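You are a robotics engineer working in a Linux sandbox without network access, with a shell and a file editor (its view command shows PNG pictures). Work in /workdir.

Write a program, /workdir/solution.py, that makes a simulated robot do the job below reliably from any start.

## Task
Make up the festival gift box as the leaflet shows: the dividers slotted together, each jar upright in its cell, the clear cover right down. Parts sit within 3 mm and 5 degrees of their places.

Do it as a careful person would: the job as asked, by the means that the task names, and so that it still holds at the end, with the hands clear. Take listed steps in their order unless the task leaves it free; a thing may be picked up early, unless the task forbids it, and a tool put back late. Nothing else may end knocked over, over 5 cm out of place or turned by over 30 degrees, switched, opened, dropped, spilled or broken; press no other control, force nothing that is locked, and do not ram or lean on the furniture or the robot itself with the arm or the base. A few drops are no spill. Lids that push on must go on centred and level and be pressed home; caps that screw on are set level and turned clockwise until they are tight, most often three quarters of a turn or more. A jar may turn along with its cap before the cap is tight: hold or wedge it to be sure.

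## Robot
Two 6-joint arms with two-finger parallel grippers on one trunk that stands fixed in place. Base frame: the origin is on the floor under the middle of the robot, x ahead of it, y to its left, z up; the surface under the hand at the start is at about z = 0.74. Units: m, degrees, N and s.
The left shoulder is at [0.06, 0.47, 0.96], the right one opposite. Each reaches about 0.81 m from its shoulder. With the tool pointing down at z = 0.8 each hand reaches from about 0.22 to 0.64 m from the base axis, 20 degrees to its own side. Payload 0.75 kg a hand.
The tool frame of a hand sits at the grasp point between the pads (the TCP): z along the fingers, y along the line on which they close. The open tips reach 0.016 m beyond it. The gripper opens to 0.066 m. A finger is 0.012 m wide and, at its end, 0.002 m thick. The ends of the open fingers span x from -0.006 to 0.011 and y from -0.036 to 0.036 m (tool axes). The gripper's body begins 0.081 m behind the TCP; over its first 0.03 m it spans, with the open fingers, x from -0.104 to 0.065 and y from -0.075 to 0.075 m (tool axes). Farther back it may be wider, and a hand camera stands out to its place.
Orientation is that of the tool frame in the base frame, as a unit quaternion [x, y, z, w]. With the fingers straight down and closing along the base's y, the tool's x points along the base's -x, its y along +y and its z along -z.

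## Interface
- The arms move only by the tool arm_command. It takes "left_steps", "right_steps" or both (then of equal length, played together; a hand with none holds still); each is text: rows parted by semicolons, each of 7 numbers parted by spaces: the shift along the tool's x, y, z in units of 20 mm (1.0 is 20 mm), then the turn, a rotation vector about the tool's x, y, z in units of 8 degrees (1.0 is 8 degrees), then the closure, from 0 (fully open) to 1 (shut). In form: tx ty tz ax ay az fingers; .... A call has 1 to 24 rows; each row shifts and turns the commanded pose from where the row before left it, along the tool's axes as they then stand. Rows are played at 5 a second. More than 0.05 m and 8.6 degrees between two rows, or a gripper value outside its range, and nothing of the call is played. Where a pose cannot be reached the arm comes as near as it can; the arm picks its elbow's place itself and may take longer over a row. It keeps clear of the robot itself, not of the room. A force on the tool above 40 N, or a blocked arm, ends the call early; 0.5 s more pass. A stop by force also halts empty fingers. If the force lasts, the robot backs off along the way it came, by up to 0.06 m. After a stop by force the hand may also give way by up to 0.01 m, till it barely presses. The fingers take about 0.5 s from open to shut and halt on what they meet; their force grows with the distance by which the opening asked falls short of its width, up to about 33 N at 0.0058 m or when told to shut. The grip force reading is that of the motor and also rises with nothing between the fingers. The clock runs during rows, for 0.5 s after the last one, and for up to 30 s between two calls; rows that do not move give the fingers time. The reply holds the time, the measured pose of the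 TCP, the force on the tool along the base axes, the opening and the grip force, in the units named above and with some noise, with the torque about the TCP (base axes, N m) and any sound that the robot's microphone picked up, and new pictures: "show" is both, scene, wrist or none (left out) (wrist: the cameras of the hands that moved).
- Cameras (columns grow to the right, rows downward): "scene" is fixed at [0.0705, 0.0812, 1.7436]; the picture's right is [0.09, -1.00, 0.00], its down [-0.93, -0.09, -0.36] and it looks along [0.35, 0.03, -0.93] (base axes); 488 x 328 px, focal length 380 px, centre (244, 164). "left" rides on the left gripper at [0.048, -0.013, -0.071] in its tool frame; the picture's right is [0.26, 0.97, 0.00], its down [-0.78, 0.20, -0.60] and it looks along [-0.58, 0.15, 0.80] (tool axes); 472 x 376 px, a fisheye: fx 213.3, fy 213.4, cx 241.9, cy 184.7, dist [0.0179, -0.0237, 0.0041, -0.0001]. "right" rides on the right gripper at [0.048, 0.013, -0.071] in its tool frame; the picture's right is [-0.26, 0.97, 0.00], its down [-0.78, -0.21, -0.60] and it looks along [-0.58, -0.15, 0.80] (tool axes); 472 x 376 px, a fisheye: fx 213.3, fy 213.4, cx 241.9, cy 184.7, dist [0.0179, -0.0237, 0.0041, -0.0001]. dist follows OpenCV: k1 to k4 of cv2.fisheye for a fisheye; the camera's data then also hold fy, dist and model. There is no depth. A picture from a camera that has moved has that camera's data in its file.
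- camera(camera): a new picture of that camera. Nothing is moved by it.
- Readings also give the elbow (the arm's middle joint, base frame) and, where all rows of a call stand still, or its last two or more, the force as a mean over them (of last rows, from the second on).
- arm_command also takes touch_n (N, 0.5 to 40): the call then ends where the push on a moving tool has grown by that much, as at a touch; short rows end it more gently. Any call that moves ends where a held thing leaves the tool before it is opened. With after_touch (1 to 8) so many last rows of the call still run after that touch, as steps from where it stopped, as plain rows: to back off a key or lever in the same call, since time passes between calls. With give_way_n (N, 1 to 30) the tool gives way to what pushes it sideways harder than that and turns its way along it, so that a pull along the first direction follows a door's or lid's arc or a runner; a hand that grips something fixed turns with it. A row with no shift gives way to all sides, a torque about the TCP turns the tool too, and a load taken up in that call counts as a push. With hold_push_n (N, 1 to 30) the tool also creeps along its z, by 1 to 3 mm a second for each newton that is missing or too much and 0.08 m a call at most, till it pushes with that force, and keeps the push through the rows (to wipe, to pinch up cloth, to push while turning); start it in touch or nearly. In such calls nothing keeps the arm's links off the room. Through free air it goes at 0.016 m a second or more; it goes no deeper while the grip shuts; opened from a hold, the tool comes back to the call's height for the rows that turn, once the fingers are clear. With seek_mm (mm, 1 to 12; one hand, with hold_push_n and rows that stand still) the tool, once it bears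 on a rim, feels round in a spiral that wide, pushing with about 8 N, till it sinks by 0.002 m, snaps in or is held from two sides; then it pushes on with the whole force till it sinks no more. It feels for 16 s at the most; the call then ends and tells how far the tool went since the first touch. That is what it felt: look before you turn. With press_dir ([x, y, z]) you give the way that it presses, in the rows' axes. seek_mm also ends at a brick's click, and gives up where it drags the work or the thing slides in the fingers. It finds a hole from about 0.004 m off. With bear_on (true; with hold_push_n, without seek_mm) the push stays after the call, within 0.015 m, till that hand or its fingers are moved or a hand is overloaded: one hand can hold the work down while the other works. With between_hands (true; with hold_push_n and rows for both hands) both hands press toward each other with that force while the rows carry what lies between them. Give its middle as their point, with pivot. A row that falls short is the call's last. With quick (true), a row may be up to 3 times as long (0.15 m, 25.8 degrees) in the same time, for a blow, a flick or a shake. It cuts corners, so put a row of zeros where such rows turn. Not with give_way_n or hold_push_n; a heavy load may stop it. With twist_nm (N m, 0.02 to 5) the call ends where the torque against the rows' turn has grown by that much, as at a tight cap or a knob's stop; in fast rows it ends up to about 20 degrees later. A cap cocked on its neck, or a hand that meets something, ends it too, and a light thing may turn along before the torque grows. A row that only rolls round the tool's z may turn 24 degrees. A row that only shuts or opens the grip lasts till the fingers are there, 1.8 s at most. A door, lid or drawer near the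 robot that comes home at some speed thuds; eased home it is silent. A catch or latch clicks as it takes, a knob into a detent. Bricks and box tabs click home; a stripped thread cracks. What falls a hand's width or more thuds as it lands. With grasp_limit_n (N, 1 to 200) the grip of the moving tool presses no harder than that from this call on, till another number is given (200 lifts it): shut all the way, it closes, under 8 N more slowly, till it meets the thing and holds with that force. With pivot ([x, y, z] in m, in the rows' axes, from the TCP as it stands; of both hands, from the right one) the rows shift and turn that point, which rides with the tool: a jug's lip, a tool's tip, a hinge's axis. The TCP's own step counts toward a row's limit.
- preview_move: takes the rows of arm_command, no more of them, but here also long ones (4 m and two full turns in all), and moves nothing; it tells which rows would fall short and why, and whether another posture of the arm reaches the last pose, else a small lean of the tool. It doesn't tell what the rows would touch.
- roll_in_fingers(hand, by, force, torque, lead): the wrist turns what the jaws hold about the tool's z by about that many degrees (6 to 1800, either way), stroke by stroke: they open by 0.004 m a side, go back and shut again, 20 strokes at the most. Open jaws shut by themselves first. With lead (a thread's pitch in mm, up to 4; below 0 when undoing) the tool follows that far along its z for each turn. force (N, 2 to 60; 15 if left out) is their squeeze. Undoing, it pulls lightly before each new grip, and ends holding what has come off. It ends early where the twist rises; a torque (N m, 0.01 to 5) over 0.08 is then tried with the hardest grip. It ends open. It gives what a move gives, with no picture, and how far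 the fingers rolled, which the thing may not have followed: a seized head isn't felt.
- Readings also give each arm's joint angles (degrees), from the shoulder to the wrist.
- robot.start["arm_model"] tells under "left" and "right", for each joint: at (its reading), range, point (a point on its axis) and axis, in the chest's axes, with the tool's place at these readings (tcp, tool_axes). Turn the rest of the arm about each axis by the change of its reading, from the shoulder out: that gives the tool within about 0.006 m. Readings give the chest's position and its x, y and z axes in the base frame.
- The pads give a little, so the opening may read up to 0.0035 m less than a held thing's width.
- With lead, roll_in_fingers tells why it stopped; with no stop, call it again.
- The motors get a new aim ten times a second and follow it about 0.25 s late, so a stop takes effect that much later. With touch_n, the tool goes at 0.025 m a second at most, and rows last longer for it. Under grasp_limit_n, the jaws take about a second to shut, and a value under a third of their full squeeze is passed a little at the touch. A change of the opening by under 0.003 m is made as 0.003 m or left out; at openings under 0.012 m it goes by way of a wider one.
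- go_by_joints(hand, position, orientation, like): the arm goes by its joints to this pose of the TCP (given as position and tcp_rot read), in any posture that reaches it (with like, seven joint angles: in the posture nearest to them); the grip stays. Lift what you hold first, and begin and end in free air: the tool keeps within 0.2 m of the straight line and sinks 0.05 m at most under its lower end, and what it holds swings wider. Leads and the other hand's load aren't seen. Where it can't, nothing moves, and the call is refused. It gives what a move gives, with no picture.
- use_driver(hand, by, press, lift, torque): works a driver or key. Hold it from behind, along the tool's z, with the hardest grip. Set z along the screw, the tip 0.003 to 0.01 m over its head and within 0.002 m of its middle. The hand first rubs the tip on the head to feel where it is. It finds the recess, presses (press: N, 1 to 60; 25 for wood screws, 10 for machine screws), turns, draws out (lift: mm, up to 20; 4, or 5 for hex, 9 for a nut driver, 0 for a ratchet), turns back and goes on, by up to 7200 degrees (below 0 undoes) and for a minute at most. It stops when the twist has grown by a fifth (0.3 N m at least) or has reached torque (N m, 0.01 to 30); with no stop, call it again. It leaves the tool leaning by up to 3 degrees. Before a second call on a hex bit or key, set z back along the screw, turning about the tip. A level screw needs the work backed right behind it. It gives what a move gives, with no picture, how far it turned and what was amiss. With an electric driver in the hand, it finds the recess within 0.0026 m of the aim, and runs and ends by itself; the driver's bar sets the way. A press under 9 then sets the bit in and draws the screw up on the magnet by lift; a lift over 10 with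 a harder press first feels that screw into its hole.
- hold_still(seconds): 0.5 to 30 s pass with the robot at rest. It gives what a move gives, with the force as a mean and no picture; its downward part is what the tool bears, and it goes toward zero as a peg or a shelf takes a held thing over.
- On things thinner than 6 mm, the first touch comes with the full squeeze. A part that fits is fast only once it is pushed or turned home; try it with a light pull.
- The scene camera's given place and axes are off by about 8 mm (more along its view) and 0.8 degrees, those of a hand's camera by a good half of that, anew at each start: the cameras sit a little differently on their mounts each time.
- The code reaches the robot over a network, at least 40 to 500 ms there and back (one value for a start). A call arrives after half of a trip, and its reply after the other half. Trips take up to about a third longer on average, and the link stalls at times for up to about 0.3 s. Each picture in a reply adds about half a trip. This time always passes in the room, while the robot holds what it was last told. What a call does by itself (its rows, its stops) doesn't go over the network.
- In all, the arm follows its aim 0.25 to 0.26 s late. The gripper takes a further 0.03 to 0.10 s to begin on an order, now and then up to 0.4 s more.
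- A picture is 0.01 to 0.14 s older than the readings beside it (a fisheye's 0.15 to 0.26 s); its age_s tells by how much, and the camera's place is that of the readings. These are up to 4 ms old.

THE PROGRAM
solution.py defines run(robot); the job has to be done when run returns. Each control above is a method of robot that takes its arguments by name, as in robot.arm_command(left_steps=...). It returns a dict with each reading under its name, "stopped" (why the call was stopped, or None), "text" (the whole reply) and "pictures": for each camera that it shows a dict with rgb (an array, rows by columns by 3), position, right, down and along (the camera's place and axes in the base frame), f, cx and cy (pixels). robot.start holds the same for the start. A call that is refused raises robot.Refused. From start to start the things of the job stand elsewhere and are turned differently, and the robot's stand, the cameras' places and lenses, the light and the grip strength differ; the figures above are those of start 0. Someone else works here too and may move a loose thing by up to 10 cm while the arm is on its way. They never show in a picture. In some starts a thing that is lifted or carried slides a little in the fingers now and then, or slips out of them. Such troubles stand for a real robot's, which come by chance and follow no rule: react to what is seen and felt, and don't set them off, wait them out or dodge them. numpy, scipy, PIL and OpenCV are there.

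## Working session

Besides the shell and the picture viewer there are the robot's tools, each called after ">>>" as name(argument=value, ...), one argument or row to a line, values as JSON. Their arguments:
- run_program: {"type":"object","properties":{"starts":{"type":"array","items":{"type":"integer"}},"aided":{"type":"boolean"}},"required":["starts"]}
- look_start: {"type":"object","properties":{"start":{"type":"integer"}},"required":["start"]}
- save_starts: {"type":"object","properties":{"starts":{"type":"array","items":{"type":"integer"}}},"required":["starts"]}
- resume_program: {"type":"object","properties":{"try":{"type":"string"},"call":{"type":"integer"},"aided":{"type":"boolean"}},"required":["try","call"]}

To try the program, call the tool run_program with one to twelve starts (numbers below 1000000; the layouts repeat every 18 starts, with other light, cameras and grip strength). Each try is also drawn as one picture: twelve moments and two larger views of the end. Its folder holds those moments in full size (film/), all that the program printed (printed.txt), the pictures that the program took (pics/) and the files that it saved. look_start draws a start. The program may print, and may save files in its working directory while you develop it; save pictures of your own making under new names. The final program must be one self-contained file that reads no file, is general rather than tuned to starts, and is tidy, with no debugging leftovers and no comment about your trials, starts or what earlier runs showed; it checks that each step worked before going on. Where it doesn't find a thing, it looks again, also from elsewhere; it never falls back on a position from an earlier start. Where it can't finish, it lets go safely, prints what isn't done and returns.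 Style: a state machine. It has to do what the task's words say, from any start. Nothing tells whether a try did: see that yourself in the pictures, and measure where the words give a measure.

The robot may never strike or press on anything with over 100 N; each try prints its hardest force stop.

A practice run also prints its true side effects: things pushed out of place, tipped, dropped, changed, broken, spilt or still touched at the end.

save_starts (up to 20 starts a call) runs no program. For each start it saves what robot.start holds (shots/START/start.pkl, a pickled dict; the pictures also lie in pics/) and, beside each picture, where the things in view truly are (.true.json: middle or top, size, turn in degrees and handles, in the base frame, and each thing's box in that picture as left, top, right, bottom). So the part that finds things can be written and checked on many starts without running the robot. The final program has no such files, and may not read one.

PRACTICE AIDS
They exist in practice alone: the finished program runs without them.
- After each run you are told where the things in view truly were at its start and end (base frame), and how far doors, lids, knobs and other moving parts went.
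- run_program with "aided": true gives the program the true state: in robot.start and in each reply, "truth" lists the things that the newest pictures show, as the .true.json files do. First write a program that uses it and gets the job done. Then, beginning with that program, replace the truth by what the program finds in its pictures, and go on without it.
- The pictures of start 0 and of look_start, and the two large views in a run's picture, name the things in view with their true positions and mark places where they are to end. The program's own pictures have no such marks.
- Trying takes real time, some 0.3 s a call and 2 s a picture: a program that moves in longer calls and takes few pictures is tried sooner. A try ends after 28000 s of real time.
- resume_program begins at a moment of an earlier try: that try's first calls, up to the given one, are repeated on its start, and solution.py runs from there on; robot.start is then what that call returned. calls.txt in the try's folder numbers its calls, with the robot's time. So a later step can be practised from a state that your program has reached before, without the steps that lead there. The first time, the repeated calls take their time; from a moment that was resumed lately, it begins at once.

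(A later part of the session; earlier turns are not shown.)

```bash
cd /workdir; wc -l src/*.py; cat src/35_stray.py; cat src/60_job.py
```

```text
    75 src/10_geometry.py
   316 src/20_view.py
    35 src/25_plan.py
   232 src/30_things.py
   131 src/35_stray.py
   253 src/40_arm.py
   110 src/50_scene.py
   933 src/60_job.py
  2085 total


# ---------------------------------------------------------------- finding what has fallen

class Stray:
    """Finds a thing that stands or lies anyhow, by laying its coloured skin over pictures from several sides.

    The skin is made of patches: points, normals as long as their share of the area, and the number of a colour.
    `things` are the solids that are known to be on the table, with their poses."""

    def __init__(self, patches, things):
        self.points = np.vstack([points for points, _, _ in patches]) * MM
        self.normals = np.vstack([normals + 0 * points for points, normals, _ in patches])
        self.colours = np.concatenate([np.full(len(points), colour) for points, _, colour in patches])
        self.things, self.pictures = things, []

    def masks(self, view):
        """For each colour its mask, its weight and the paints that look like it."""
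        raise NotImplementedError

    def guesses(self):
        """Rough poses with their covariances."""
        raise NotImplementedError

    def add(self, view, camera):
        """Takes in a picture. A colour that a known thing accounts for tells nothing of the stray one."""
        rays = view.rays(view.grid()[::2, ::2])
        depth, paints = np.full(rays.shape[:2], 9.0), np.full(rays.shape[:2], "", "U6")
        for solid, place in self.things:
            t = inv(place) @ camera
            distance, block, _ = solid.cast(t[:3, 3], rays.reshape(-1, 3) @ t[:3, :3].T)
            nearer = distance.reshape(depth.shape) < depth
            depth[nearer], paints[nearer] = distance[nearer.ravel()], solid.paints[block[nearer.ravel()]]

        def grown(image):
            return cv2.dilate(image.astype(np.float32).repeat(2, 0).repeat(2, 1), disc(2))

        masks = self.masks(view)
        pros = np.dstack([weight * mask * (1 - grown(np.isin(paints, alike))) for mask, weight, alike in masks])
        cons = np.dstack([(1 - mask) * view.open for mask, _, _ in masks])
        self.pictures.append((view, camera, pros, cons, -grown(-depth)))

    def votes(self, height):
        """The signs of the thing on the level plane that many mm over the table."""
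        return np.mean([plan(view, camera, pros.sum(-1), height)[0] for view, camera, pros, _, _ in self.pictures], 0)

    def rate(self, origins, rotations):
        """For each pose how much of the thing's colours it covers, and how well it suits the pictures (1 at best)."""
        turns, each = rotations.transpose(0, 2, 1), np.arange(len(self.points))
        points, normals = origins[:, None] + self.points @ turns, self.normals @ turns
        gain, loss, size = 0, 0, 1e-6
        for view, camera, pros, cons, depth in self.pictures:
            rays, pixels = camera[:3, 3] - points, view.pixels(apply(inv(camera), points))
            distance = np.linalg.norm(rays, axis=-1)
            areas = np.maximum((rays * normals).sum(-1), 0) / distance ** 3
            gain += (areas * view.sample(pros, pixels)[:, each, self.colours]).sum(1)
            exposed = distance < view.sample(depth, pixels)
            loss += (areas * exposed * view.sample(cons, pixels)[:, each, self.colours]).sum(1)
            size += areas.sum(1)
        sunk = ramp(TABLE_Z - points[..., 2].min(1), 2 * MM, 30 * MM)
        return gain - loss - sunk * size, (gain - loss) / np.maximum(gain + loss, 0.2 * size)

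    def refine(self, place, covariance):
        """Score, rating and pose of the best guess round a place, by the cross-entropy method."""
        random, mean = np.random.RandomState(0), np.zeros(6)
        for _ in range(10):
            guesses = random.multivariate_normal(mean, covariance, 100)
            rotations = place[:3, :3] @ Rotation.from_rotvec(guesses[:, 3:]).as_matrix()
            scores, ratings = self.rate(apply(place, guesses[:, :3]), rotations)
            best = np.argsort(-scores)[:14]
            mean, covariance = guesses[best].mean(0), 0.3 * covariance + np.cov(guesses[best].T)
        return scores[best].mean(), ratings[best].mean(), place @ to_pose(mean)

    def search(self):
        """The rating and the pose of the best find."""
        place = max((self.refine(*guess) for guess in self.guesses()), key=lambda find: find[0])[2]
        _, rating, place = self.refine(place, spread(3, 3, 3, 8, 3, 3))
        note("fallen", getattr(self, "paint", "gold"), rating, place[:3, 3] / MM, place[:3, 2])
        return rating, place


class StrayJar(Stray):
    """Its pose has the origin in its middle and z towards the lid."""

    def __init__(self, paint, things):
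        outward, end = CIRCLE[::2], JAR_HEIGHT / 2
        patches = [(outward * JAR_RADIUS + UP * height, outward, int(height < end - LID_HEIGHT))
                   for height in np.arange(2 - end, end, 4)]
        patches += [(outward * radius + UP * side * end, UP * side * radius / JAR_RADIUS, int(side < 0))
                    for radius in (4, 8, 12, 16, 20) for side in (1, -1)]
        super().__init__(patches, things)
        self.paint = paint

    def masks(self, view):
        lid, body = (cv2.morphologyEx(view.mask(paint), cv2.MORPH_CLOSE, disc(2)) for paint in (self.paint, "card"))
        lid = cv2.morphologyEx(np.maximum(lid, binary_fill_holes(lid > 0.5)), cv2.MORPH_OPEN, disc(1))
        return (lid, 1.0, [self.paint]), (body * (1 - lid), 0.5, ["card", "gold", "wood", "orange"])

    def guesses(self):
        heights = np.arange(20, 100, 10)
        votes = np.array([cv2.GaussianBlur(self.votes(height), (0, 0), 5) for height in heights])
        for _ in range(3):
            k, i, j = np.unravel_index(votes.argmax(), votes.shape)
            votes[:, max(i - 14, 0):i + 14, max(j - 14, 0):j + 14] = 0
            for turn in [(0, 0, 0), (2, 0, 0), (1, 0, 0), (-1, 0, 0), (0, 1, 0), (0, -1, 0)]:
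                yield (pose((PLAN_X[i], PLAN_Y[j], TABLE_Z + heights[k] * MM), rot(np.array(turn) * 90 * DEG)),
                       spread(10, 10, 10, 28, 28, 0))


class StrayDivider(Stray):
    """Its pose has the origin in its middle."""

    def __init__(self, things):
        along, up = np.linspace(-0.497, 0.497, 240), np.arange(240) * 0.618 % 1 - 0.5
        faces = np.c_[along * LENGTH, 0 * along, up * HEIGHT]
        edges = faces[::6] * [1, 0, 0]
        patches = [(faces + np.array([0, side, 0]) * THICKNESS / 2, np.array([0, side, 0]), 0) for side in (1, -1)]
        patches += [(edges + UP * side * HEIGHT / 2, UP * side * 6 * THICKNESS / HEIGHT, 0) for side in (1, -1)]
        super().__init__(patches, things)

    def masks(self, view):
        return [(view.mask("gold"), 1.0, ["card", "gold"])] * 2

    def guesses(self):
        def shape(x, y):
            return (np.abs(x) < LENGTH / 2) * (1.0 * (np.abs(y) < 8) - 1.0 * (np.abs(np.abs(y) - 28) < 6))

        for height in (10, 22, 34, 46):
            place = raised(search(self.votes(height), shape, 90, np.arange(0, 180, 4) * DEG)[1], height)
            for roll in (0, 50, 90, 130):
                yield place @ pose(rotation=rot([roll * DEG, 0, 0])), spread(10, 5, 5, 18, 3, 3)


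# ---------------------------------------------------------------- the job

TRAVEL_Z = TABLE_Z + 135 * MM
PITCH = 2 * GROOVE_AT
DEPTH = RIM - FLOOR
WALL_MIDDLE = (WALL_IN + WALL_OUT) / 2
PAD = np.array([3.0, 0.0, 0.0]) * MM
CELLS = ([("pink", (0, 0))] + [("orange", cell) for cell in ((0, -1), (1, 0), (-1, 0), (0, 1))]
         + [("blue", cell) for cell in ((1, -1), (-1, -1), (1, 1), (-1, 1))])
DIVIDER_GRIP = np.array([-PITCH, 0, HEIGHT]) * MM
WEAVE = ((0.5, -1.5), (-1.5, 1.5), (-3.5, -1.5), (-5.5, 1), (-7, 0))  # mm over the rim, mm aside
BOW = UP * BOW_TOP * MM
WORK_AREA = np.array([(0.33, -0.36, 0.7), (0.58, 0.42, 0.9)])  # what the hands look at
FREE_ROOM = np.array([(0.12, -0.56, 0.7), (0.67, 0.58, 1.2)])  # where they have room
SWEEP = [np.array([0.44, y, TABLE_Z]) for y in (0.33, 0.08, -0.1, -0.28)]
# Points of the hand, 56 mm open, in the tool's frame: the fingers' edges and the gripper's body.
HAND = np.array([(3 + x * (9 - 0.27 * z), y * side, z) for z in (16, 5, -10, -25, -45) for x in (-1, 1)
                 for y in (28, 36 - 0.4 * z) for side in (-1, 1)]
                + list(itertools.product(np.linspace(-104, 65, 7), np.linspace(-75, 75, 7), (-81, -111)))) * MM


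def apart(a, b):
    """The level distance (mm) between two poses."""
    return np.linalg.norm(a[:2, 3] - b[:2, 3]) / MM


def rectangle(place, half):
    """Points round a level rectangle."""
    t = np.linspace(-1, 1, 25)
    edges = np.vstack([np.c_[t, t * 0 + s] for s in (-1, 1)] + [np.c_[t * 0 + s, t] for s in (-1, 1)])
    return apply(place, np.c_[edges * half * MM, np.zeros(len(edges))])


def gap(place, points):
    """How far (mm) the points stay from the plinth of a box in that place."""
    return np.abs(apply(inv(place), points)[:, :2]).max(1).min() / MM - PLINTH


def by_cost(options):
    return sorted(options, key=lambda option: option[0])


def beneath(t):
    """The point of the table under a pose."""
    return np.r_[t[:2, 3], TABLE_Z]


def between(a, b, share):
    return flat(*(a[:3, 3] + share * (b[:3, 3] - a[:3, 3])), yaw_of(a) + share * wrap(yaw_of(b) - yaw_of(a)))


def grasp(point, heading, lean, depth):
    """The tool's pose with the fingertips that many mm under a point, and the pads astride it."""
    rotation = hand_down(heading, lean)
    tips = rotation @ (PAD + [0, 0, 16 * MM])
    return pose(point - tips + rotation[:, 2] * depth * MM / np.cos(lean), rotation)


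def divider_seat(number):
    """Where a divider belongs in the box: 0 and 1 with their slots up, 2 and 3 across them."""
    return flat(0, 0, 0, number // 2 * 90 * DEG) @ pose(np.array([0, GROOVE_AT * (1 - number % 2 * 2), FLOOR]) * MM)


def lid_seat(number):
    """Where a jar's lid belongs in the box, turned to a diagonal, where the fingers have room."""
    return flat(*np.r_[np.array(CELLS[number][1]) * PITCH, FLOOR + JAR_HEIGHT] * MM, 45 * DEG)


COVER_SEAT = pose(UP * PLINTH_TOP * MM)


def rack_place(number):
    return flat(RACK[number] * MM, 0, BOARD_TOP * MM, 90 * DEG)


def by_corners(near, far):
    """A divider's pose in its seat's frame from its lower corners: near (along, aside, up), far (aside, up); mm."""
    rotation = rot(UP * (far[0] - near[1]) / LENGTH) @ rot([0, (near[2] - far[1]) / LENGTH, 0])
    return pose((np.array(near) - [LENGTH / 2, 0, 0]) * MM, rotation) @ pose((LENGTH / 2 * MM, 0, 0))


def shifts(t, points):
    """How far (mm) the pose shifts these points (mm)."""
    return apply(t, np.array(points) * MM) / MM - points


DIVIDER_CORNERS = [(-LENGTH / 2, 0, 0), (LENGTH / 2, 0, 0)]
JAR_ENDS = [(0, 0, 0), (0, 0, -JAR_HEIGHT)]
COVER_CORNERS = [(x, y, 0) for x in (-COVER_HALF, COVER_HALF) for y in (-COVER_HALF, COVER_HALF)]


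class Load:
    """A part for a hand: its model, its seat in the box, the covariance of its slips and the state that seats it.

    `held` is its pose in the tool's frame; a `watcher` is the other hand, looking on."""

    def __init__(self, arm, model, seat, slip, state, number=None, watcher=None):
        self.arm, self.model, self.seat, self.slip, self.state = arm, model, seat, slip, state
        self.number, self.watcher = number, watcher
        self.held = self.origin = self.width = self.rack = None
        self.setbacks = 0
        self.tried = []  # where it was to be set down


class Job:
    """Each state is a method that returns the next one, or raises Trouble."""

    def __init__(self, robot):
        self.arms = self.left, self.right = Arm(robot, "left"), Arm(robot, "right")
        self.start = robot.start
        self.scene = Scene(self.arms, ["box", "board"])
        self.racked = dict.fromkeys(range(4))  # place in the rack: slots up?
        self.seated = []  # the dividers that are right down
        self.unchecked = None  # the divider or cover that was let go at the box and is not yet seen to be down
        self.jars = []  # (paint, top of the lid) of the jars outside the box
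        self.shunned = []  # where a jar did not come to hand
        self.filled = {}  # cell: top of the lid in the box
        self.centrings = [0] * len(CELLS)
        self.inspected = self.disturbed = self.covered = False
        self.box = self.tray = self.cover = self.load = self.fallen = None
        self.mishap = SWEEP[0]  # where the last setback was
        self.busy = self.left  # the arm that last went for a thing
        self.pulls = self.rescues = 0
        self.random = np.random.RandomState(0)  # Varies the grasp from one attempt to the next.
        self.models = {}

    def progress(self):
        return len(self.seated) + len(self.filled) + self.covered

    def off_centre(self, number):
        return np.linalg.norm((self.filled[number] - lid_seat(number)[:3, 3])[:2]) / MM

    def lost(self):
        """The paints of which a jar is neither in its cell nor known to stand outside the box."""
        wanted = [CELLS[k][0] for k in range(len(CELLS)) if k not in self.filled]
        return [paint for paint in PAINTS if wanted.count(paint) > [jar[0] for jar in self.jars].count(paint)]

    def undone(self):
        missing = [f"divider {k + 1} is not seated" for k in range(4) if k not in self.seated]
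        for k, (paint, cell) in enumerate(CELLS):
            if k not in self.filled or self.off_centre(k) > 3:
                missing.append(f"the {paint} jar is not in its place in cell {cell}")
        return missing + ([] if self.covered else ["the cover is not right down"])

    # ---- moving about

    def route(self, arm, target):
        """Up, across and down to the target."""
        here, load = arm.tool(), self.load
        height = TRAVEL_Z + (25 * MM if load and load.arm is arm and isinstance(load.model, Cover) else 0)
        return [arm.within_reach(raised(t, (height - t[2, 3]) / MM)) for t in (here, target)
                if t[2, 3] < height - 8 * MM and apart(here, target) > 15] + [target]

    def travel(self, arm, target, within=None):
        stops = self.route(arm, target)
        arm.reach(*stops, within=within) if within else arm.move(*stops)

    def clearance(self, points):
        """How far (mm) the points stay from the table and from what is known to stand on it."""
        things = [(self.box, WALL_OUT, 0, RIM), (self.scene.where("board"), BOARD_HALF, 0, RAIL_TOP)]
        things += [(pose(top), 0, JAR_RADIUS, FLOOR + JAR_HEIGHT) for _, top in self.standing()]
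        things += [] if self.cover is None else [(self.cover, COVER_HALF, 0, BOARD_TOP + COVER_TOP)]
        heights = (points[:, 2] - TABLE_Z) / MM
        beside = np.linalg.norm((points[:, None] - self.tray)[..., :2], axis=-1).min(1) / MM - 5
        room = np.minimum(heights - TRAY_FLOOR, np.maximum(beside, heights - TRAY_RIM))
        for place, half, radius, top in things:
< truncated lines 310-770 >
...d the hand's pose on it."""
        others = np.array([top for _, top in self.standing()] + [(9, 9, 9)])
        others = others[np.linalg.norm(others - point, axis=1) > JAR_RADIUS * MM]
        options = []
        for arm in self.arms:
            seat = arm.facing(self.box @ lid_seat(number), 90 * DEG)
            for yaw in turns(arm, seat):
                place = flat(*point, yaw)
                fingers = apply(place, np.array([(0, 36, 0), (0, -36, 0)]) * MM)
                room = np.linalg.norm((others[:, None] - fingers)[..., :2], axis=-1).min() / MM - JAR_RADIUS
                lean = self.lean_for(arm, [place, seat], 0 * UP, 60)
                cost = lean + 0.05 * abs(wrap(yaw - yaw_of(seat))) + max(0, 14 - room) * 3 * DEG
                options.append((cost, lean, arm, place, seat))
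        _, lean, arm, place, seat = by_cost(options)[0]
        load = Load(arm, Lid(CELLS[number][0]), inv(self.box) @ seat, spread(2, 0.6, 2, 0.6, 2, 0.1), self.seat_jar,
                    number)
        return load, place, grasp(0 * UP, 0, lean, 18)

    def pick_jar(self, load, place, hold):
        def see(view, place):
            if self.in_box(place[:3, 3]):
                self.see_box(view)
            guesses = [place] + [pose(point) for paint, point in search_lids(view, camera_of(view), TRAY_FLOOR + JAR_HEIGHT)
                                 if paint == load.model.paint and apart(pose(point), place) < 25]
            lid = self.see_best(view, load.model, guesses, spread(5, 5, 3, 0.7, 0.7, 0.1), 0.3)
            return None if lid is None else flat(*lid[:3, 3], yaw_of(place))

        self.pick(load, place, hold, see, 62, 22, (40, 47))

    def fetch_jar(self):
        number = next(k for k in range(len(CELLS)) if k not in self.filled)
        paint = CELLS[number][0]
        seat = self.box @ lid_seat(number)
        point = min((jar[1] for jar in self.jars if jar[0] == paint), key=lambda point: apart(pose(point), seat))
        self.shunned = [point]
        self.pick_jar(*self.jar_load(number, point, lambda arm, _: arm.azimuth(point) + np.arange(-90, 91, 10) * DEG))
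        self.shunned = []
        self.forget_jar(point)
        self.load.arm.rise(15, free=False)
        return self.seat_jar

    def seat_jar(self):
        self.hover(pose(UP * (JAR_HEIGHT + 14) * MM), 5)
        self.hover(pose(UP * (DEPTH + 6) * MM), 1.0)
        if self.nudge(pose(UP * (DEPTH - 12) * MM))[2, 3] > (DEPTH - 5) * MM:
            raise Trouble("the jar does not enter its cell")
        return self.set_jar_down

    def set_jar_down(self):
        load = self.load
        for _ in range(5):
            load.arm.reach(self.goal(pose(UP * 3 * MM)), within=0.9, step=8)
            off = shifts(self.nudge(pose(-UP * 0.7 * MM)), JAR_ENDS)
            if off[0, 2] < 1.3 and np.linalg.norm(off[:, :2], axis=1).max() < 1.4:
                break
        point = (load.seat @ self.offset())[:3, 3]
        lids = self.see_packed(self.release(60).view(), [load.number])
        self.filled[load.number] = lids.get(load.number, point)
        self.inspected = False
        note("placed", (self.filled[load.number] - load.seat[:3, 3]) / MM, load.number in lids)
        return self.next_part

    def astray(self):
        """A cell whose jar is worth setting nearer to the middle; the one that was set last is held to a finer limit."""
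        for k in self.filled:
            limit = 2 + 0.2 * self.centrings[k] if k == list(self.filled)[-1] and not self.inspected else 2.7
            if self.off_centre(k) > limit and self.centrings[k] < 5:
                return k
        return None

    def centre_jar(self):
        number = self.astray()
        self.centrings[number] += 1
        point = apply(self.box, self.filled[number])
        self.pick_jar(*self.jar_load(number, point, lambda _, seat: [yaw_of(seat)]))
        del self.filled[number]
        self.load.arm.rise(3, free=False)
        self.watch()
        return self.set_jar_down

    def inspect(self):
        """Measures all the jars in the box from several sides."""
        seen = {k: [] for k in self.filled}
        point = raised(self.box, JAR_HEIGHT)[:3, 3]
        for count, turn in enumerate((30, -30, 0, 60, -60)):
            if count < 2 or not all(seen.values()):
                for k, lid in self.see_packed(self.look(self.nearer(point), point, 200, turn), seen).items():
                    seen[k].append(lid)
        self.filled = {k: np.mean(lids, 0) for k, lids in seen.items() if lids}
        note("inspect", np.array([(self.filled[k] - lid_seat(k)[:3, 3])[:2] / MM for k in self.filled]).round(1).ravel())
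        if len(self.filled) < len(seen):
            raise Trouble("a jar does not stand in its cell")
        self.inspected, self.disturbed = True, False
        return self.next_part

    def spot_jar(self, point):
        """Looks at the point from three sides, then at what shows of a lost jar; returns its finder and pose."""
        views = []
        for least in (0.35, 0.5):
            for turn, lean in ((45, 25), (-45, 25), (0, 6)):
                views.append(self.look(self.nearer(point), point, 250, turn, lean))
                self.see_all(views[-1])
                if not self.lost():
                    return None
            finders = [FallenJar(paint, self.known()) for paint in self.lost()]
            for finder, view in itertools.product(finders, views):
                finder.add(view, camera_of(view))
            rating, place, finder = max(((*finder.search(), finder) for finder in finders), key=lambda find: find[0])
            if rating < least:
                return None
            if rating > 0.6 and apart(place, pose(point)) < 90:
                break
            point = beneath(place)
        return finder, place

    def find_jar(self):
        """Searches for the jars that are lost; nothing more goes into the box until all are accounted for."""
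        middle = beneath(pose(self.tray.mean(0)))
        for turn in (0, 40):
            self.see_all(self.look(self.nearer(middle), middle, 280, turn))
            if not self.lost():
                return self.next_part
        for point in [self.mishap, beneath(self.box), middle] + SWEEP:
            self.fallen = self.spot_jar(point)
            if self.fallen or not self.lost():
                return self.fetch_fallen if self.fallen else self.next_part
        raise Missing(f"cannot find one of the {self.lost()[0]} jars")

    def fetch_fallen(self):
        """Grips a jar that stands or lies anyhow across its upper end, so that the wrist can turn its lid upwards."""
        (finder, place), self.shunned = self.fallen, []
        top, axis = apply(place, UP * JAR_HEIGHT / 2 * MM), place[:3, 2]
        note("fallen at", place[:3, 3] / MM, axis)
        self.rescues += 1
        if self.rescues > 25:
            raise Missing("a jar does not stay on its foot")
        if axis[2] > np.cos(12 * DEG) and top[2] < TABLE_Z + (JAR_HEIGHT + 10) * MM and not self.in_box(top):
            self.jars.append((finder.paint, top))
            return self.next_part
        end, options = UP * (16 if axis[2] > -0.25 else -13) * MM, []
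        for arm, turn, slant in itertools.product(self.arms, np.arange(0, 360, 10) * DEG, np.arange(-10, 176, 5) * DEG):
            target = place @ pose(end, hand_down(turn, slant)) @ pose(-PAD - UP * 8 * MM)
            lean = np.arccos(-target[2, 2])
            if lean < 36 * DEG:
                options.append((max(0, slant - 40 * DEG) + 0.4 * lean + 0.5 * abs(target[2, 1]), arm, target))
        arm, target = self.best_way(options)

        def see(view, place):
            self.see_box(view)
            finder.add(view, camera_of(view))
            _, rating, found = finder.refine(place[:3, 3], axis, 5, 0)
            note("refined", rating, found[:3, 3] / MM)
            return pose(found[:3, 3], place[:3, :3]) if rating > 0.2 else None

        self.pick(Load(arm, None, None, None, self.stand_jar), place, inv(place) @ target, see, 56, 30, (40, 50))
        arm.rise(40, free=False)
        return self.stand_jar

    def stand_jar(self):
        """Sets the jar that had fallen down in a free place near the tray's middle, as upright as the wrist allows."""
        load, options = self.load, []
        arm, slant = load.arm, np.arctan2(-load.held[0, 2], -load.held[2, 2])
        rims = np.vstack([CIRCLE * JAR_RADIUS + UP * side * JAR_HEIGHT / 2 for side in (1, -1)]) * MM
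        for x in np.arange(self.tray[:, 0].min() + 30 * MM, self.tray[:, 0].max(), 15 * MM):
            for y in np.arange(-0.48, 0.5, 15 * MM):
                spot = flat(x, y, TABLE_Z + (TRAY_FLOOR + 1) * MM)
                if (self.clearance(apply(spot, (CIRCLE * JAR_RADIUS + UP * 10) * MM)) < 10
                        or any(apart(spot, tried) < 45 for tried in load.tried)):
                    continue
                for turn, most in itertools.product((-70, -45, 0, 45, 70), (35, 48)):
                    target = pose(rotation=hand_down(arm.azimuth((x, y)) + turn * DEG, min(slant, most * DEG)))
                    jar = apply(target @ load.held, rims)
                    target[:3, 3] = spot[:3, 3] - np.r_[jar[:, :2].mean(0), jar[:, 2].min()]
                    options.append((max(0, slant - most * DEG) + apart(spot, pose(self.tray.mean(0))) * MM, arm, target))
        _, target = self.best_way(options)
        note("stand", xyy(target), slant / DEG, np.arccos(-target[2, 2]) / DEG)
        load.tried.append(target @ load.held)
        self.make_room(arm, target)
        self.travel(arm, raised(target, 20), 2)
        arm.reach(target, within=1.5, step=8, free=False)
        self.release(58)
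        self.mishap = beneath(target)
        return self.find_jar

    def fetch_cover(self):
        self.search("the cover", lambda: self.cover is not None, self.scene.where("board")[:3, 3])
        turn = flat(0, 0, 0, 45 * DEG)
        arm = self.nearer(self.cover[:3, 3])
        places = [arm.facing(t @ turn, 90 * DEG) for t in (self.cover, self.box @ COVER_SEAT)]
        lean = self.lean_for(arm, places, BOW, 70)
        place, seat = (t @ inv(turn) for t in places)
        self.cover = None

        def see(view, place):
            return self.see(view, Cover(), place, spread(6, 6, 4, 2, 2, 3), 0.45)

        load = Load(arm, Cover(), inv(self.box) @ seat, spread(2, 2, 3, 2, 2, 2), self.seat_cover)
        self.pick(load, place, grasp(BOW, 45 * DEG, lean + 3 * DEG, 19), see, OPEN, 200, (33, 45))
        arm.rise(40, free=False)
        return self.seat_cover

    def seat_cover(self):
        self.hover(pose(UP * (JAR_HEIGHT + 25) * MM), 5)
        self.hover(pose(UP * (RIM + 4) * MM), 0.9)
        for height in (RIM - 12, 8, -1.5):
            for _ in range(3):
                if shifts(self.nudge(pose(UP * height * MM)), COVER_CORNERS)[:, 2].max() < max(height + 4, 2):
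                    break
            else:
                raise Trouble("the cover does not go down")
        self.unchecked = self.load
        self.release(OPEN)
        return self.check_cover

    def check_cover(self):
        load, cover = self.unchecked, None
        for turn in (None, 35, -35):
            view = load.arm.view() if turn is None else self.look(load.arm, apply(self.box, BOW / 2), 250, turn)
            if self.see_box(view) is None:
                continue
            guesses = [raised(self.box @ load.seat, height) for height in (0, RIM / 2, RIM)]
            cover = self.see_best(view, load.model, guesses, spread(3, 3, 4, 3, 3, 2), 0.45)
            if cover is not None:
                off = shifts(inv(self.box @ load.seat) @ cover, COVER_CORNERS)
                note("placed", off.ravel())
                if off[:, 2].mean() < 2.5 and off[:, 2].max() < 4:
                    self.covered, self.unchecked = True, None
                    return self.next_part
        self.cover, self.unchecked = cover, None
        raise Trouble("the cover is not seen to be right down")

    def finish(self):
        for arm in self.arms:
            self.park(arm)

    def holding(self):
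        load = self.load
        return load is not None and load.arm.width > 1 and abs(load.arm.width - load.width) < 1 + 0.1 * load.width

    @staticmethod
    def let_go(arm):
        arm.grip(max(arm.opening, min(arm.width + 12, OPEN)))
        arm.rise(max(5, (TRAVEL_Z - arm.tool()[2, 3]) / MM), free=False)
        arm.opening = OPEN
        arm.unwind()

    def put_back(self):
        """Sets the load down where it was taken from."""
        load = self.load
        target = load.origin @ inv(load.held)
        self.make_room(load.arm, target)
        self.travel(load.arm, raised(target, 25), 1.5)
        load.arm.reach(raised(target, 1), within=1.0, step=8, free=False)
        self.release(min(load.width + 15, OPEN))
        if load.rack is not None:
            self.racked[load.rack] = load.number < 2
        self.mishap = beneath(load.origin)
        self.see_all(self.look(load.arm, self.mishap, 260))
        return self.pull_box

    def recover(self):
        """After a setback: goes on with the load if the hand still has it, else lets go and looks about."""
        load, self.disturbed = self.load, True
        if self.holding():
            load.arm.rise(max(10, (TRAVEL_Z - load.arm.tool()[2, 3]) / MM), free=False)
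            load.setbacks += 1
            load.arm.unwind()
            return load.state if load.setbacks < 4 else self.put_back
        self.load, arm = None, self.busy
        self.mishap = beneath(arm.tool())
        if len(self.seated) == 4:
            self.jars = []  # Any of them may have been moved.
        self.let_go(arm)
        self.see_all(self.look(arm, self.mishap, 260))
        if load is not None:
            note("DROPPED")
            for turn in (40, -40):
                self.see_all(self.look(load.arm, self.mishap, 260, turn))
            if load.rack is not None and self.in_box(self.mishap):
                self.unchecked = load
            elif load.rack is not None:
                self.racked[load.rack] = None
        return self.survey if self.tray is None else self.pull_box

    def give_up(self):
        if self.holding():
            self.put_back()
        self.let_go(self.busy)
        return self.finish


def run(robot):
    job = Job(robot)
    state, setbacks = job.survey, [0] * 15
    while state:
        note("state", state.__name__)
        try:
            state = state()
        except (Trouble, robot.Refused, np.linalg.LinAlgError) as trouble:
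            print("Setback:", trouble)
            note("TROUBLE", str(trouble))
            setbacks[job.progress()] += getattr(trouble, "weight", 1)
            count = setbacks[job.progress()]
            state = job.recover if count < 10 else job.give_up if count < 16 else None
    print("Not done: " + "; ".join(job.undone()) if job.undone() else "The gift box is made up.")
```

```bash
cd /workdir; sed -n 170,420p src/60_job.py
```

```text
            beside = np.linalg.norm(np.maximum(beyond, 0), axis=1) + np.minimum(beyond.max(1), 0) - radius
            room = np.minimum(room, np.maximum(beside, heights - top))
        return room.min()

    def best_way(self, options):
        """Among (cost, arm, target) a cheap one that leaves the hand room and to which the arm has a way."""
        options = [(cost, arm, target) for cost, arm, target in options if arm.stretch(raised(target, 50)) < REACH
                   and np.array_equal(apply(target, HAND), np.clip(apply(target, HAND), *FREE_ROOM))]
        options = [(cost + (4 * max(0, 6 - self.clearance(apply(target, HAND))) + 8 * self.random.rand()) * DEG,
                    arm, target) for cost, arm, target in by_cost(options)[:1200]]
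        for _, arm, target in by_cost(options)[:80]:
            if arm.has_way(self.route(arm, target)):
                return arm, target
        raise Trouble("no hand has a way there")

    def other(self, arm):
        return self.left if arm is self.right else self.right

    def make_room(self, arm, place, room=330):
        """Parks the other hand if it is within that many mm of the place."""
        if apart(self.other(arm).tool(), place) < room:
            self.park(self.other(arm))

    def park(self, arm):
        position = np.array([0.27, 0.75 * arm.shoulder[1], 0.98])
        target = pose(position, hand_down(arm.azimuth(position)))
        if arm.miss(target) > 40:
            arm.opening = OPEN
            self.travel(arm, target)

    @staticmethod
    def vantage(arm, point, distance, turn, least, ahead=14):
        """The tool's pose that has the point that many mm from the camera and degrees ahead of the fingers."""
        for lean in np.arange(least * DEG, MOST_LEAN + 10 * DEG, 2 * DEG):
            rotation = hand_down(arm.azimuth(point) + turn * DEG, lean)
            ray = rotation @ [-np.sin(ahead * DEG), 0, np.cos(ahead * DEG)]
            target = pose(point - ray * distance * MM - rotation @ arm.mount[:3, 3], rotation)
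            target[2, 3] = max(target[2, 3], TRAVEL_Z - 5 * MM)
            if arm.stretch(target) < REACH:
                break
        return arm.within_reach(target)

    def look(self, arm, point, distance, turn=0, lean=6):
        """A picture of the point from that many mm away, with the hand turned and leant by that many degrees."""
        target = self.vantage(arm, np.clip(point, *WORK_AREA), distance, turn, lean)
        self.make_room(arm, target)
        self.travel(arm, target)
        return arm.view()

    def post(self, arm):
        """Puts the idle hand where it sees the box from the side."""
        target = self.vantage(arm, raised(self.box, 25)[:3, 3], 330, 10 * np.sign(arm.shoulder[1]), 32, 22)
        if arm.miss(target) > 25:
            arm.opening = OPEN
            self.travel(arm, target)

    def nearer(self, point):
        return min(self.arms, key=lambda arm: np.linalg.norm(point - arm.shoulder))

    @staticmethod
    def lean_for(arm, places, point, height):
        """The lean with which a hand, headed along their x, reaches that point of these places and that much higher."""
        return max(3 * DEG, *(arm.lean_for(apply(t, point) + UP * height * MM, yaw_of(t)) for t in places))

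    def divider_hand(self, source, seat):
        """The lean and the arm that suit carrying a divider between these places, and the places as it faces them."""
        options = []
        for arm in self.arms:
            places = [arm.facing(source), arm.facing(seat)]
            options.append((self.lean_for(arm, places, DIVIDER_GRIP, 50), arm, places))
        return by_cost(options)[0]

    # ---- seeing

    def model(self, blocks):
        key = repr(blocks)
        if key not in self.models:
            self.models[key] = Solid(blocks)
        return self.models[key]

    def contents(self):
        """Blocks without paint for what stands in the box."""
        blocks = []
        for number in self.seated:
            ends = np.array([(-LENGTH, -THICKNESS, 0), (LENGTH, THICKNESS, 2 * HEIGHT)]) / 2
            blocks.append((*(apply(divider_seat(number), ends * MM) / MM).round(2), ""))
        for number in self.filled:
            top = lid_seat(number)[:3, 3] / MM
            blocks += [(top - [a, b, JAR_HEIGHT], top + [a, b, 1], "") for a, b in ((23, 10), (10, 23), (19, 19))]
        return blocks

    def box_solid(self):
        return self.model(box_blocks() + self.contents())

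    def see_box(self, view):
        lids = [(CELLS[number][0], point) for number, point in self.filled.items()]
        place = self.scene.sight(view, "box", Packed(self.box_solid(), lids), search_box, 0.25)
        if place is not None:
            self.box = place = camera_of(view) @ place
        return place

    def see_board(self, view):
        place = self.scene.sight(view, "board", self.model(board_blocks(self.racked)), search_board, 0.4)
        return None if place is None else camera_of(view) @ place

    @staticmethod
    def fit(view, model, guess, covariance, least):
        """The fit of a thing that is about where it is guessed (in the camera's frame), or None."""
        fit = best_fit(view, model, guess, covariance, reaches_for(view, guess, covariance, 60), 4)
        note("see", view, fit)
        return fit if fit.share > least and fit.support > 12 else None

    def see(self, view, model, guess, covariance, least):
        return self.see_best(view, model, [guess], covariance, least)

    def see_best(self, view, model, guesses, covariance, least):
        """The pose that the picture supports best among fits from these guesses, or None."""
        fits = [self.fit(view, model, inv(camera_of(view)) @ guess, covariance, least) for guess in guesses]
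        fit = max(filter(None, fits), key=lambda fit: fit.support - fit.surprise, default=None)
        return None if fit is None else camera_of(view) @ fit.pose

    def see_cover(self, view):
        guesses = [search_cover(view, camera_of(view), height) for height in (BOARD_TOP, RIM + 10)]
        cover = self.see_best(view, Cover(), [t for t in guesses if t is not None], spread(8, 8, 8, 3, 3, 4), 0.45)
        self.cover = self.cover if cover is None else cover

    def see_packed(self, view, numbers):
        """Where the lids of the jars in these cells are in the box; those that are not seen are left out."""
        box, lids = self.see_box(view), {}
        for k in numbers if box is not None else ():
            lid = self.see(view, Lid(CELLS[k][0]), box @ lid_seat(k), spread(2, 2, 0.5, 0.5, 0.5, 0.1), 0.3)
            if lid is not None:
                lids[k] = (inv(box) @ lid)[:3, 3]
        return lids

    def standing(self):
        """Paint and top of each jar that is known to stand, outside the box or in it."""
        return self.jars + [(CELLS[k][0], apply(self.box, point)) for k, point in self.filled.items()]

    def known(self):
        """The solids that are known to be on the table, with their poses."""
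        things = [(box_blocks(), self.box), ([((*-BOARD_HALF, 0), (*BOARD_HALF, RAIL_TOP), "card")],
                                             self.scene.where("board"))]
        things += [(divider_blocks(k < 2), self.box @ divider_seat(k)) for k in self.seated]
        things += [(jar_blocks(paint), pose(top)) for paint, top in self.standing()]
        things += [] if self.cover is None else [(cover_blocks(), self.cover)]
        return [(self.model(blocks), place) for blocks, place in things]

    def in_box(self, point):
        return self.box is not None and gap(self.box, point[None]) < 0

    def see_jars(self, view):
        for paint, point in search_lids(view, camera_of(view), TRAY_FLOOR + JAR_HEIGHT):
            if not self.in_box(point) and all(np.linalg.norm(point - spot) > 30 * MM for spot in self.shunned):
                lid = self.see(view, Lid(paint), pose(point), spread(4, 4, 3, 1, 1, 0.1), 0.3)
                if lid is not None:
                    self.forget_jar(lid[:3, 3])
                    self.jars.append((paint, lid[:3, 3]))

    def forget_jar(self, point):
        self.jars = [jar for jar in self.jars if np.linalg.norm(jar[1] - point) > 35 * MM]

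    def see_all(self, view):
        self.see_box(view)
        self.see_board(view)
        self.see_jars(view)
        self.see_cover(view)

    def search(self, what, found, near=None):
        """Looks from one place after another until found() holds."""
        for turn in (0, 35, -35):
            for point in ([] if near is None else [near]) + SWEEP:
                if found():
                    return
                self.see_all(self.look(self.nearer(point), point, 280, turn))
        if not found():
            raise Missing(f"cannot find {what}")

    # ---- handling

    def pick(self, load, place, hold, see, opening, force, widths):
        """Comes down on a thing in steps, with see(view, place) telling anew where it is, and grips it."""
        arm = self.busy = load.arm
        self.make_room(arm, place)
        self.make_room(arm, self.box, 120 if load.watcher else 330)
        arm.opening, closing = opening, (place @ hold)[:3, 1]
        for height, within in ((70, 5), (28, 3), (0, 1.3)):
            above = pose(unit(UP - closing * closing[2]) * height * MM)
            target = above @ place @ hold
            self.travel(arm, target, within) if height == 70 else arm.reach(target, within=within, step=12 + height)
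            place = see(arm.view(), place)
            if place is None or arm.miss(above @ place @ hold) > 4 + height / 2:
                raise Trouble("a thing is not where it was")
        arm.grip(0, grasp_limit_n=force)
        note("grip", arm.width)
        if not widths[0] < arm.width < widths[1]:
            raise Trouble("the grip missed")
        load.width, load.held = arm.width, inv(arm.tool()) @ place
        load.held[1, 3] -= apply(load.held, hold[:3, 3])[1]
        load.origin, self.load = arm.tool() @ load.held, load

    def goal(self, offset):
        """The tool's pose that brings the load to that offset from its seat."""
        return self.box @ self.load.seat @ offset @ inv(self.load.held)

    def offset(self):
        return inv(self.box @ self.load.seat) @ self.load.arm.tool() @ self.load.held

    def watch(self):
        """Looks at the box and the load; returns the load's offset from its seat."""
        load = self.load
        views = [arm.view() for arm in (load.watcher, load.arm) if arm]
        boxes = [self.see_box(view) for view in views]
        if any(box is None for box in boxes):
            raise Trouble("the box is not where it was")
        tool, covariance = load.arm.tool(views[-1].q), load.slip
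        for view, box in zip(views, boxes):
            box = inv(camera_of(view)) @ box
            to_camera = box @ inv(self.box) @ tool
            model = Screened(load.model, self.box_solid(), box) if load.watcher else load.model
            fit = self.fit(view, model, to_camera @ load.held, covariance, 0.4)
            if fit is None and view is views[0]:
                covariance = 9 * covariance
                fit = self.fit(view, model, to_camera @ load.held, covariance, 0.27)
            if fit is not None:
                load.held = inv(to_camera) @ fit.pose
                covariance = np.linalg.inv(np.linalg.inv(covariance) + fit.info)
            elif view is views[0]:
                note("UNSEEN")
                break
        note("offset", to_six(self.offset()) / np.repeat([MM, DEG], 3), to_six(load.held)[:3] / MM)
        return self.offset()

    def hover(self, offset, within):
        """Brings the load to that offset from its seat, in free air."""
        arm = self.load.arm
        for _ in range(5):
            self.travel(arm, self.goal(offset), within)
            if self.load.watcher:
                self.post(self.load.watcher)
            self.watch()
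            if arm.miss(self.goal(offset)) < 1.5 * within + 0.5:
                return
        raise Trouble("the part does not come to its place")

    def nudge(self, *offsets, step=5):
        """A slow move in which the load may touch; returns where it has got to."""
        self.load.arm.move(*map(self.goal, offsets), step=step, free=False)
        self.scene.loosen("box", 1)
        return self.watch()
```

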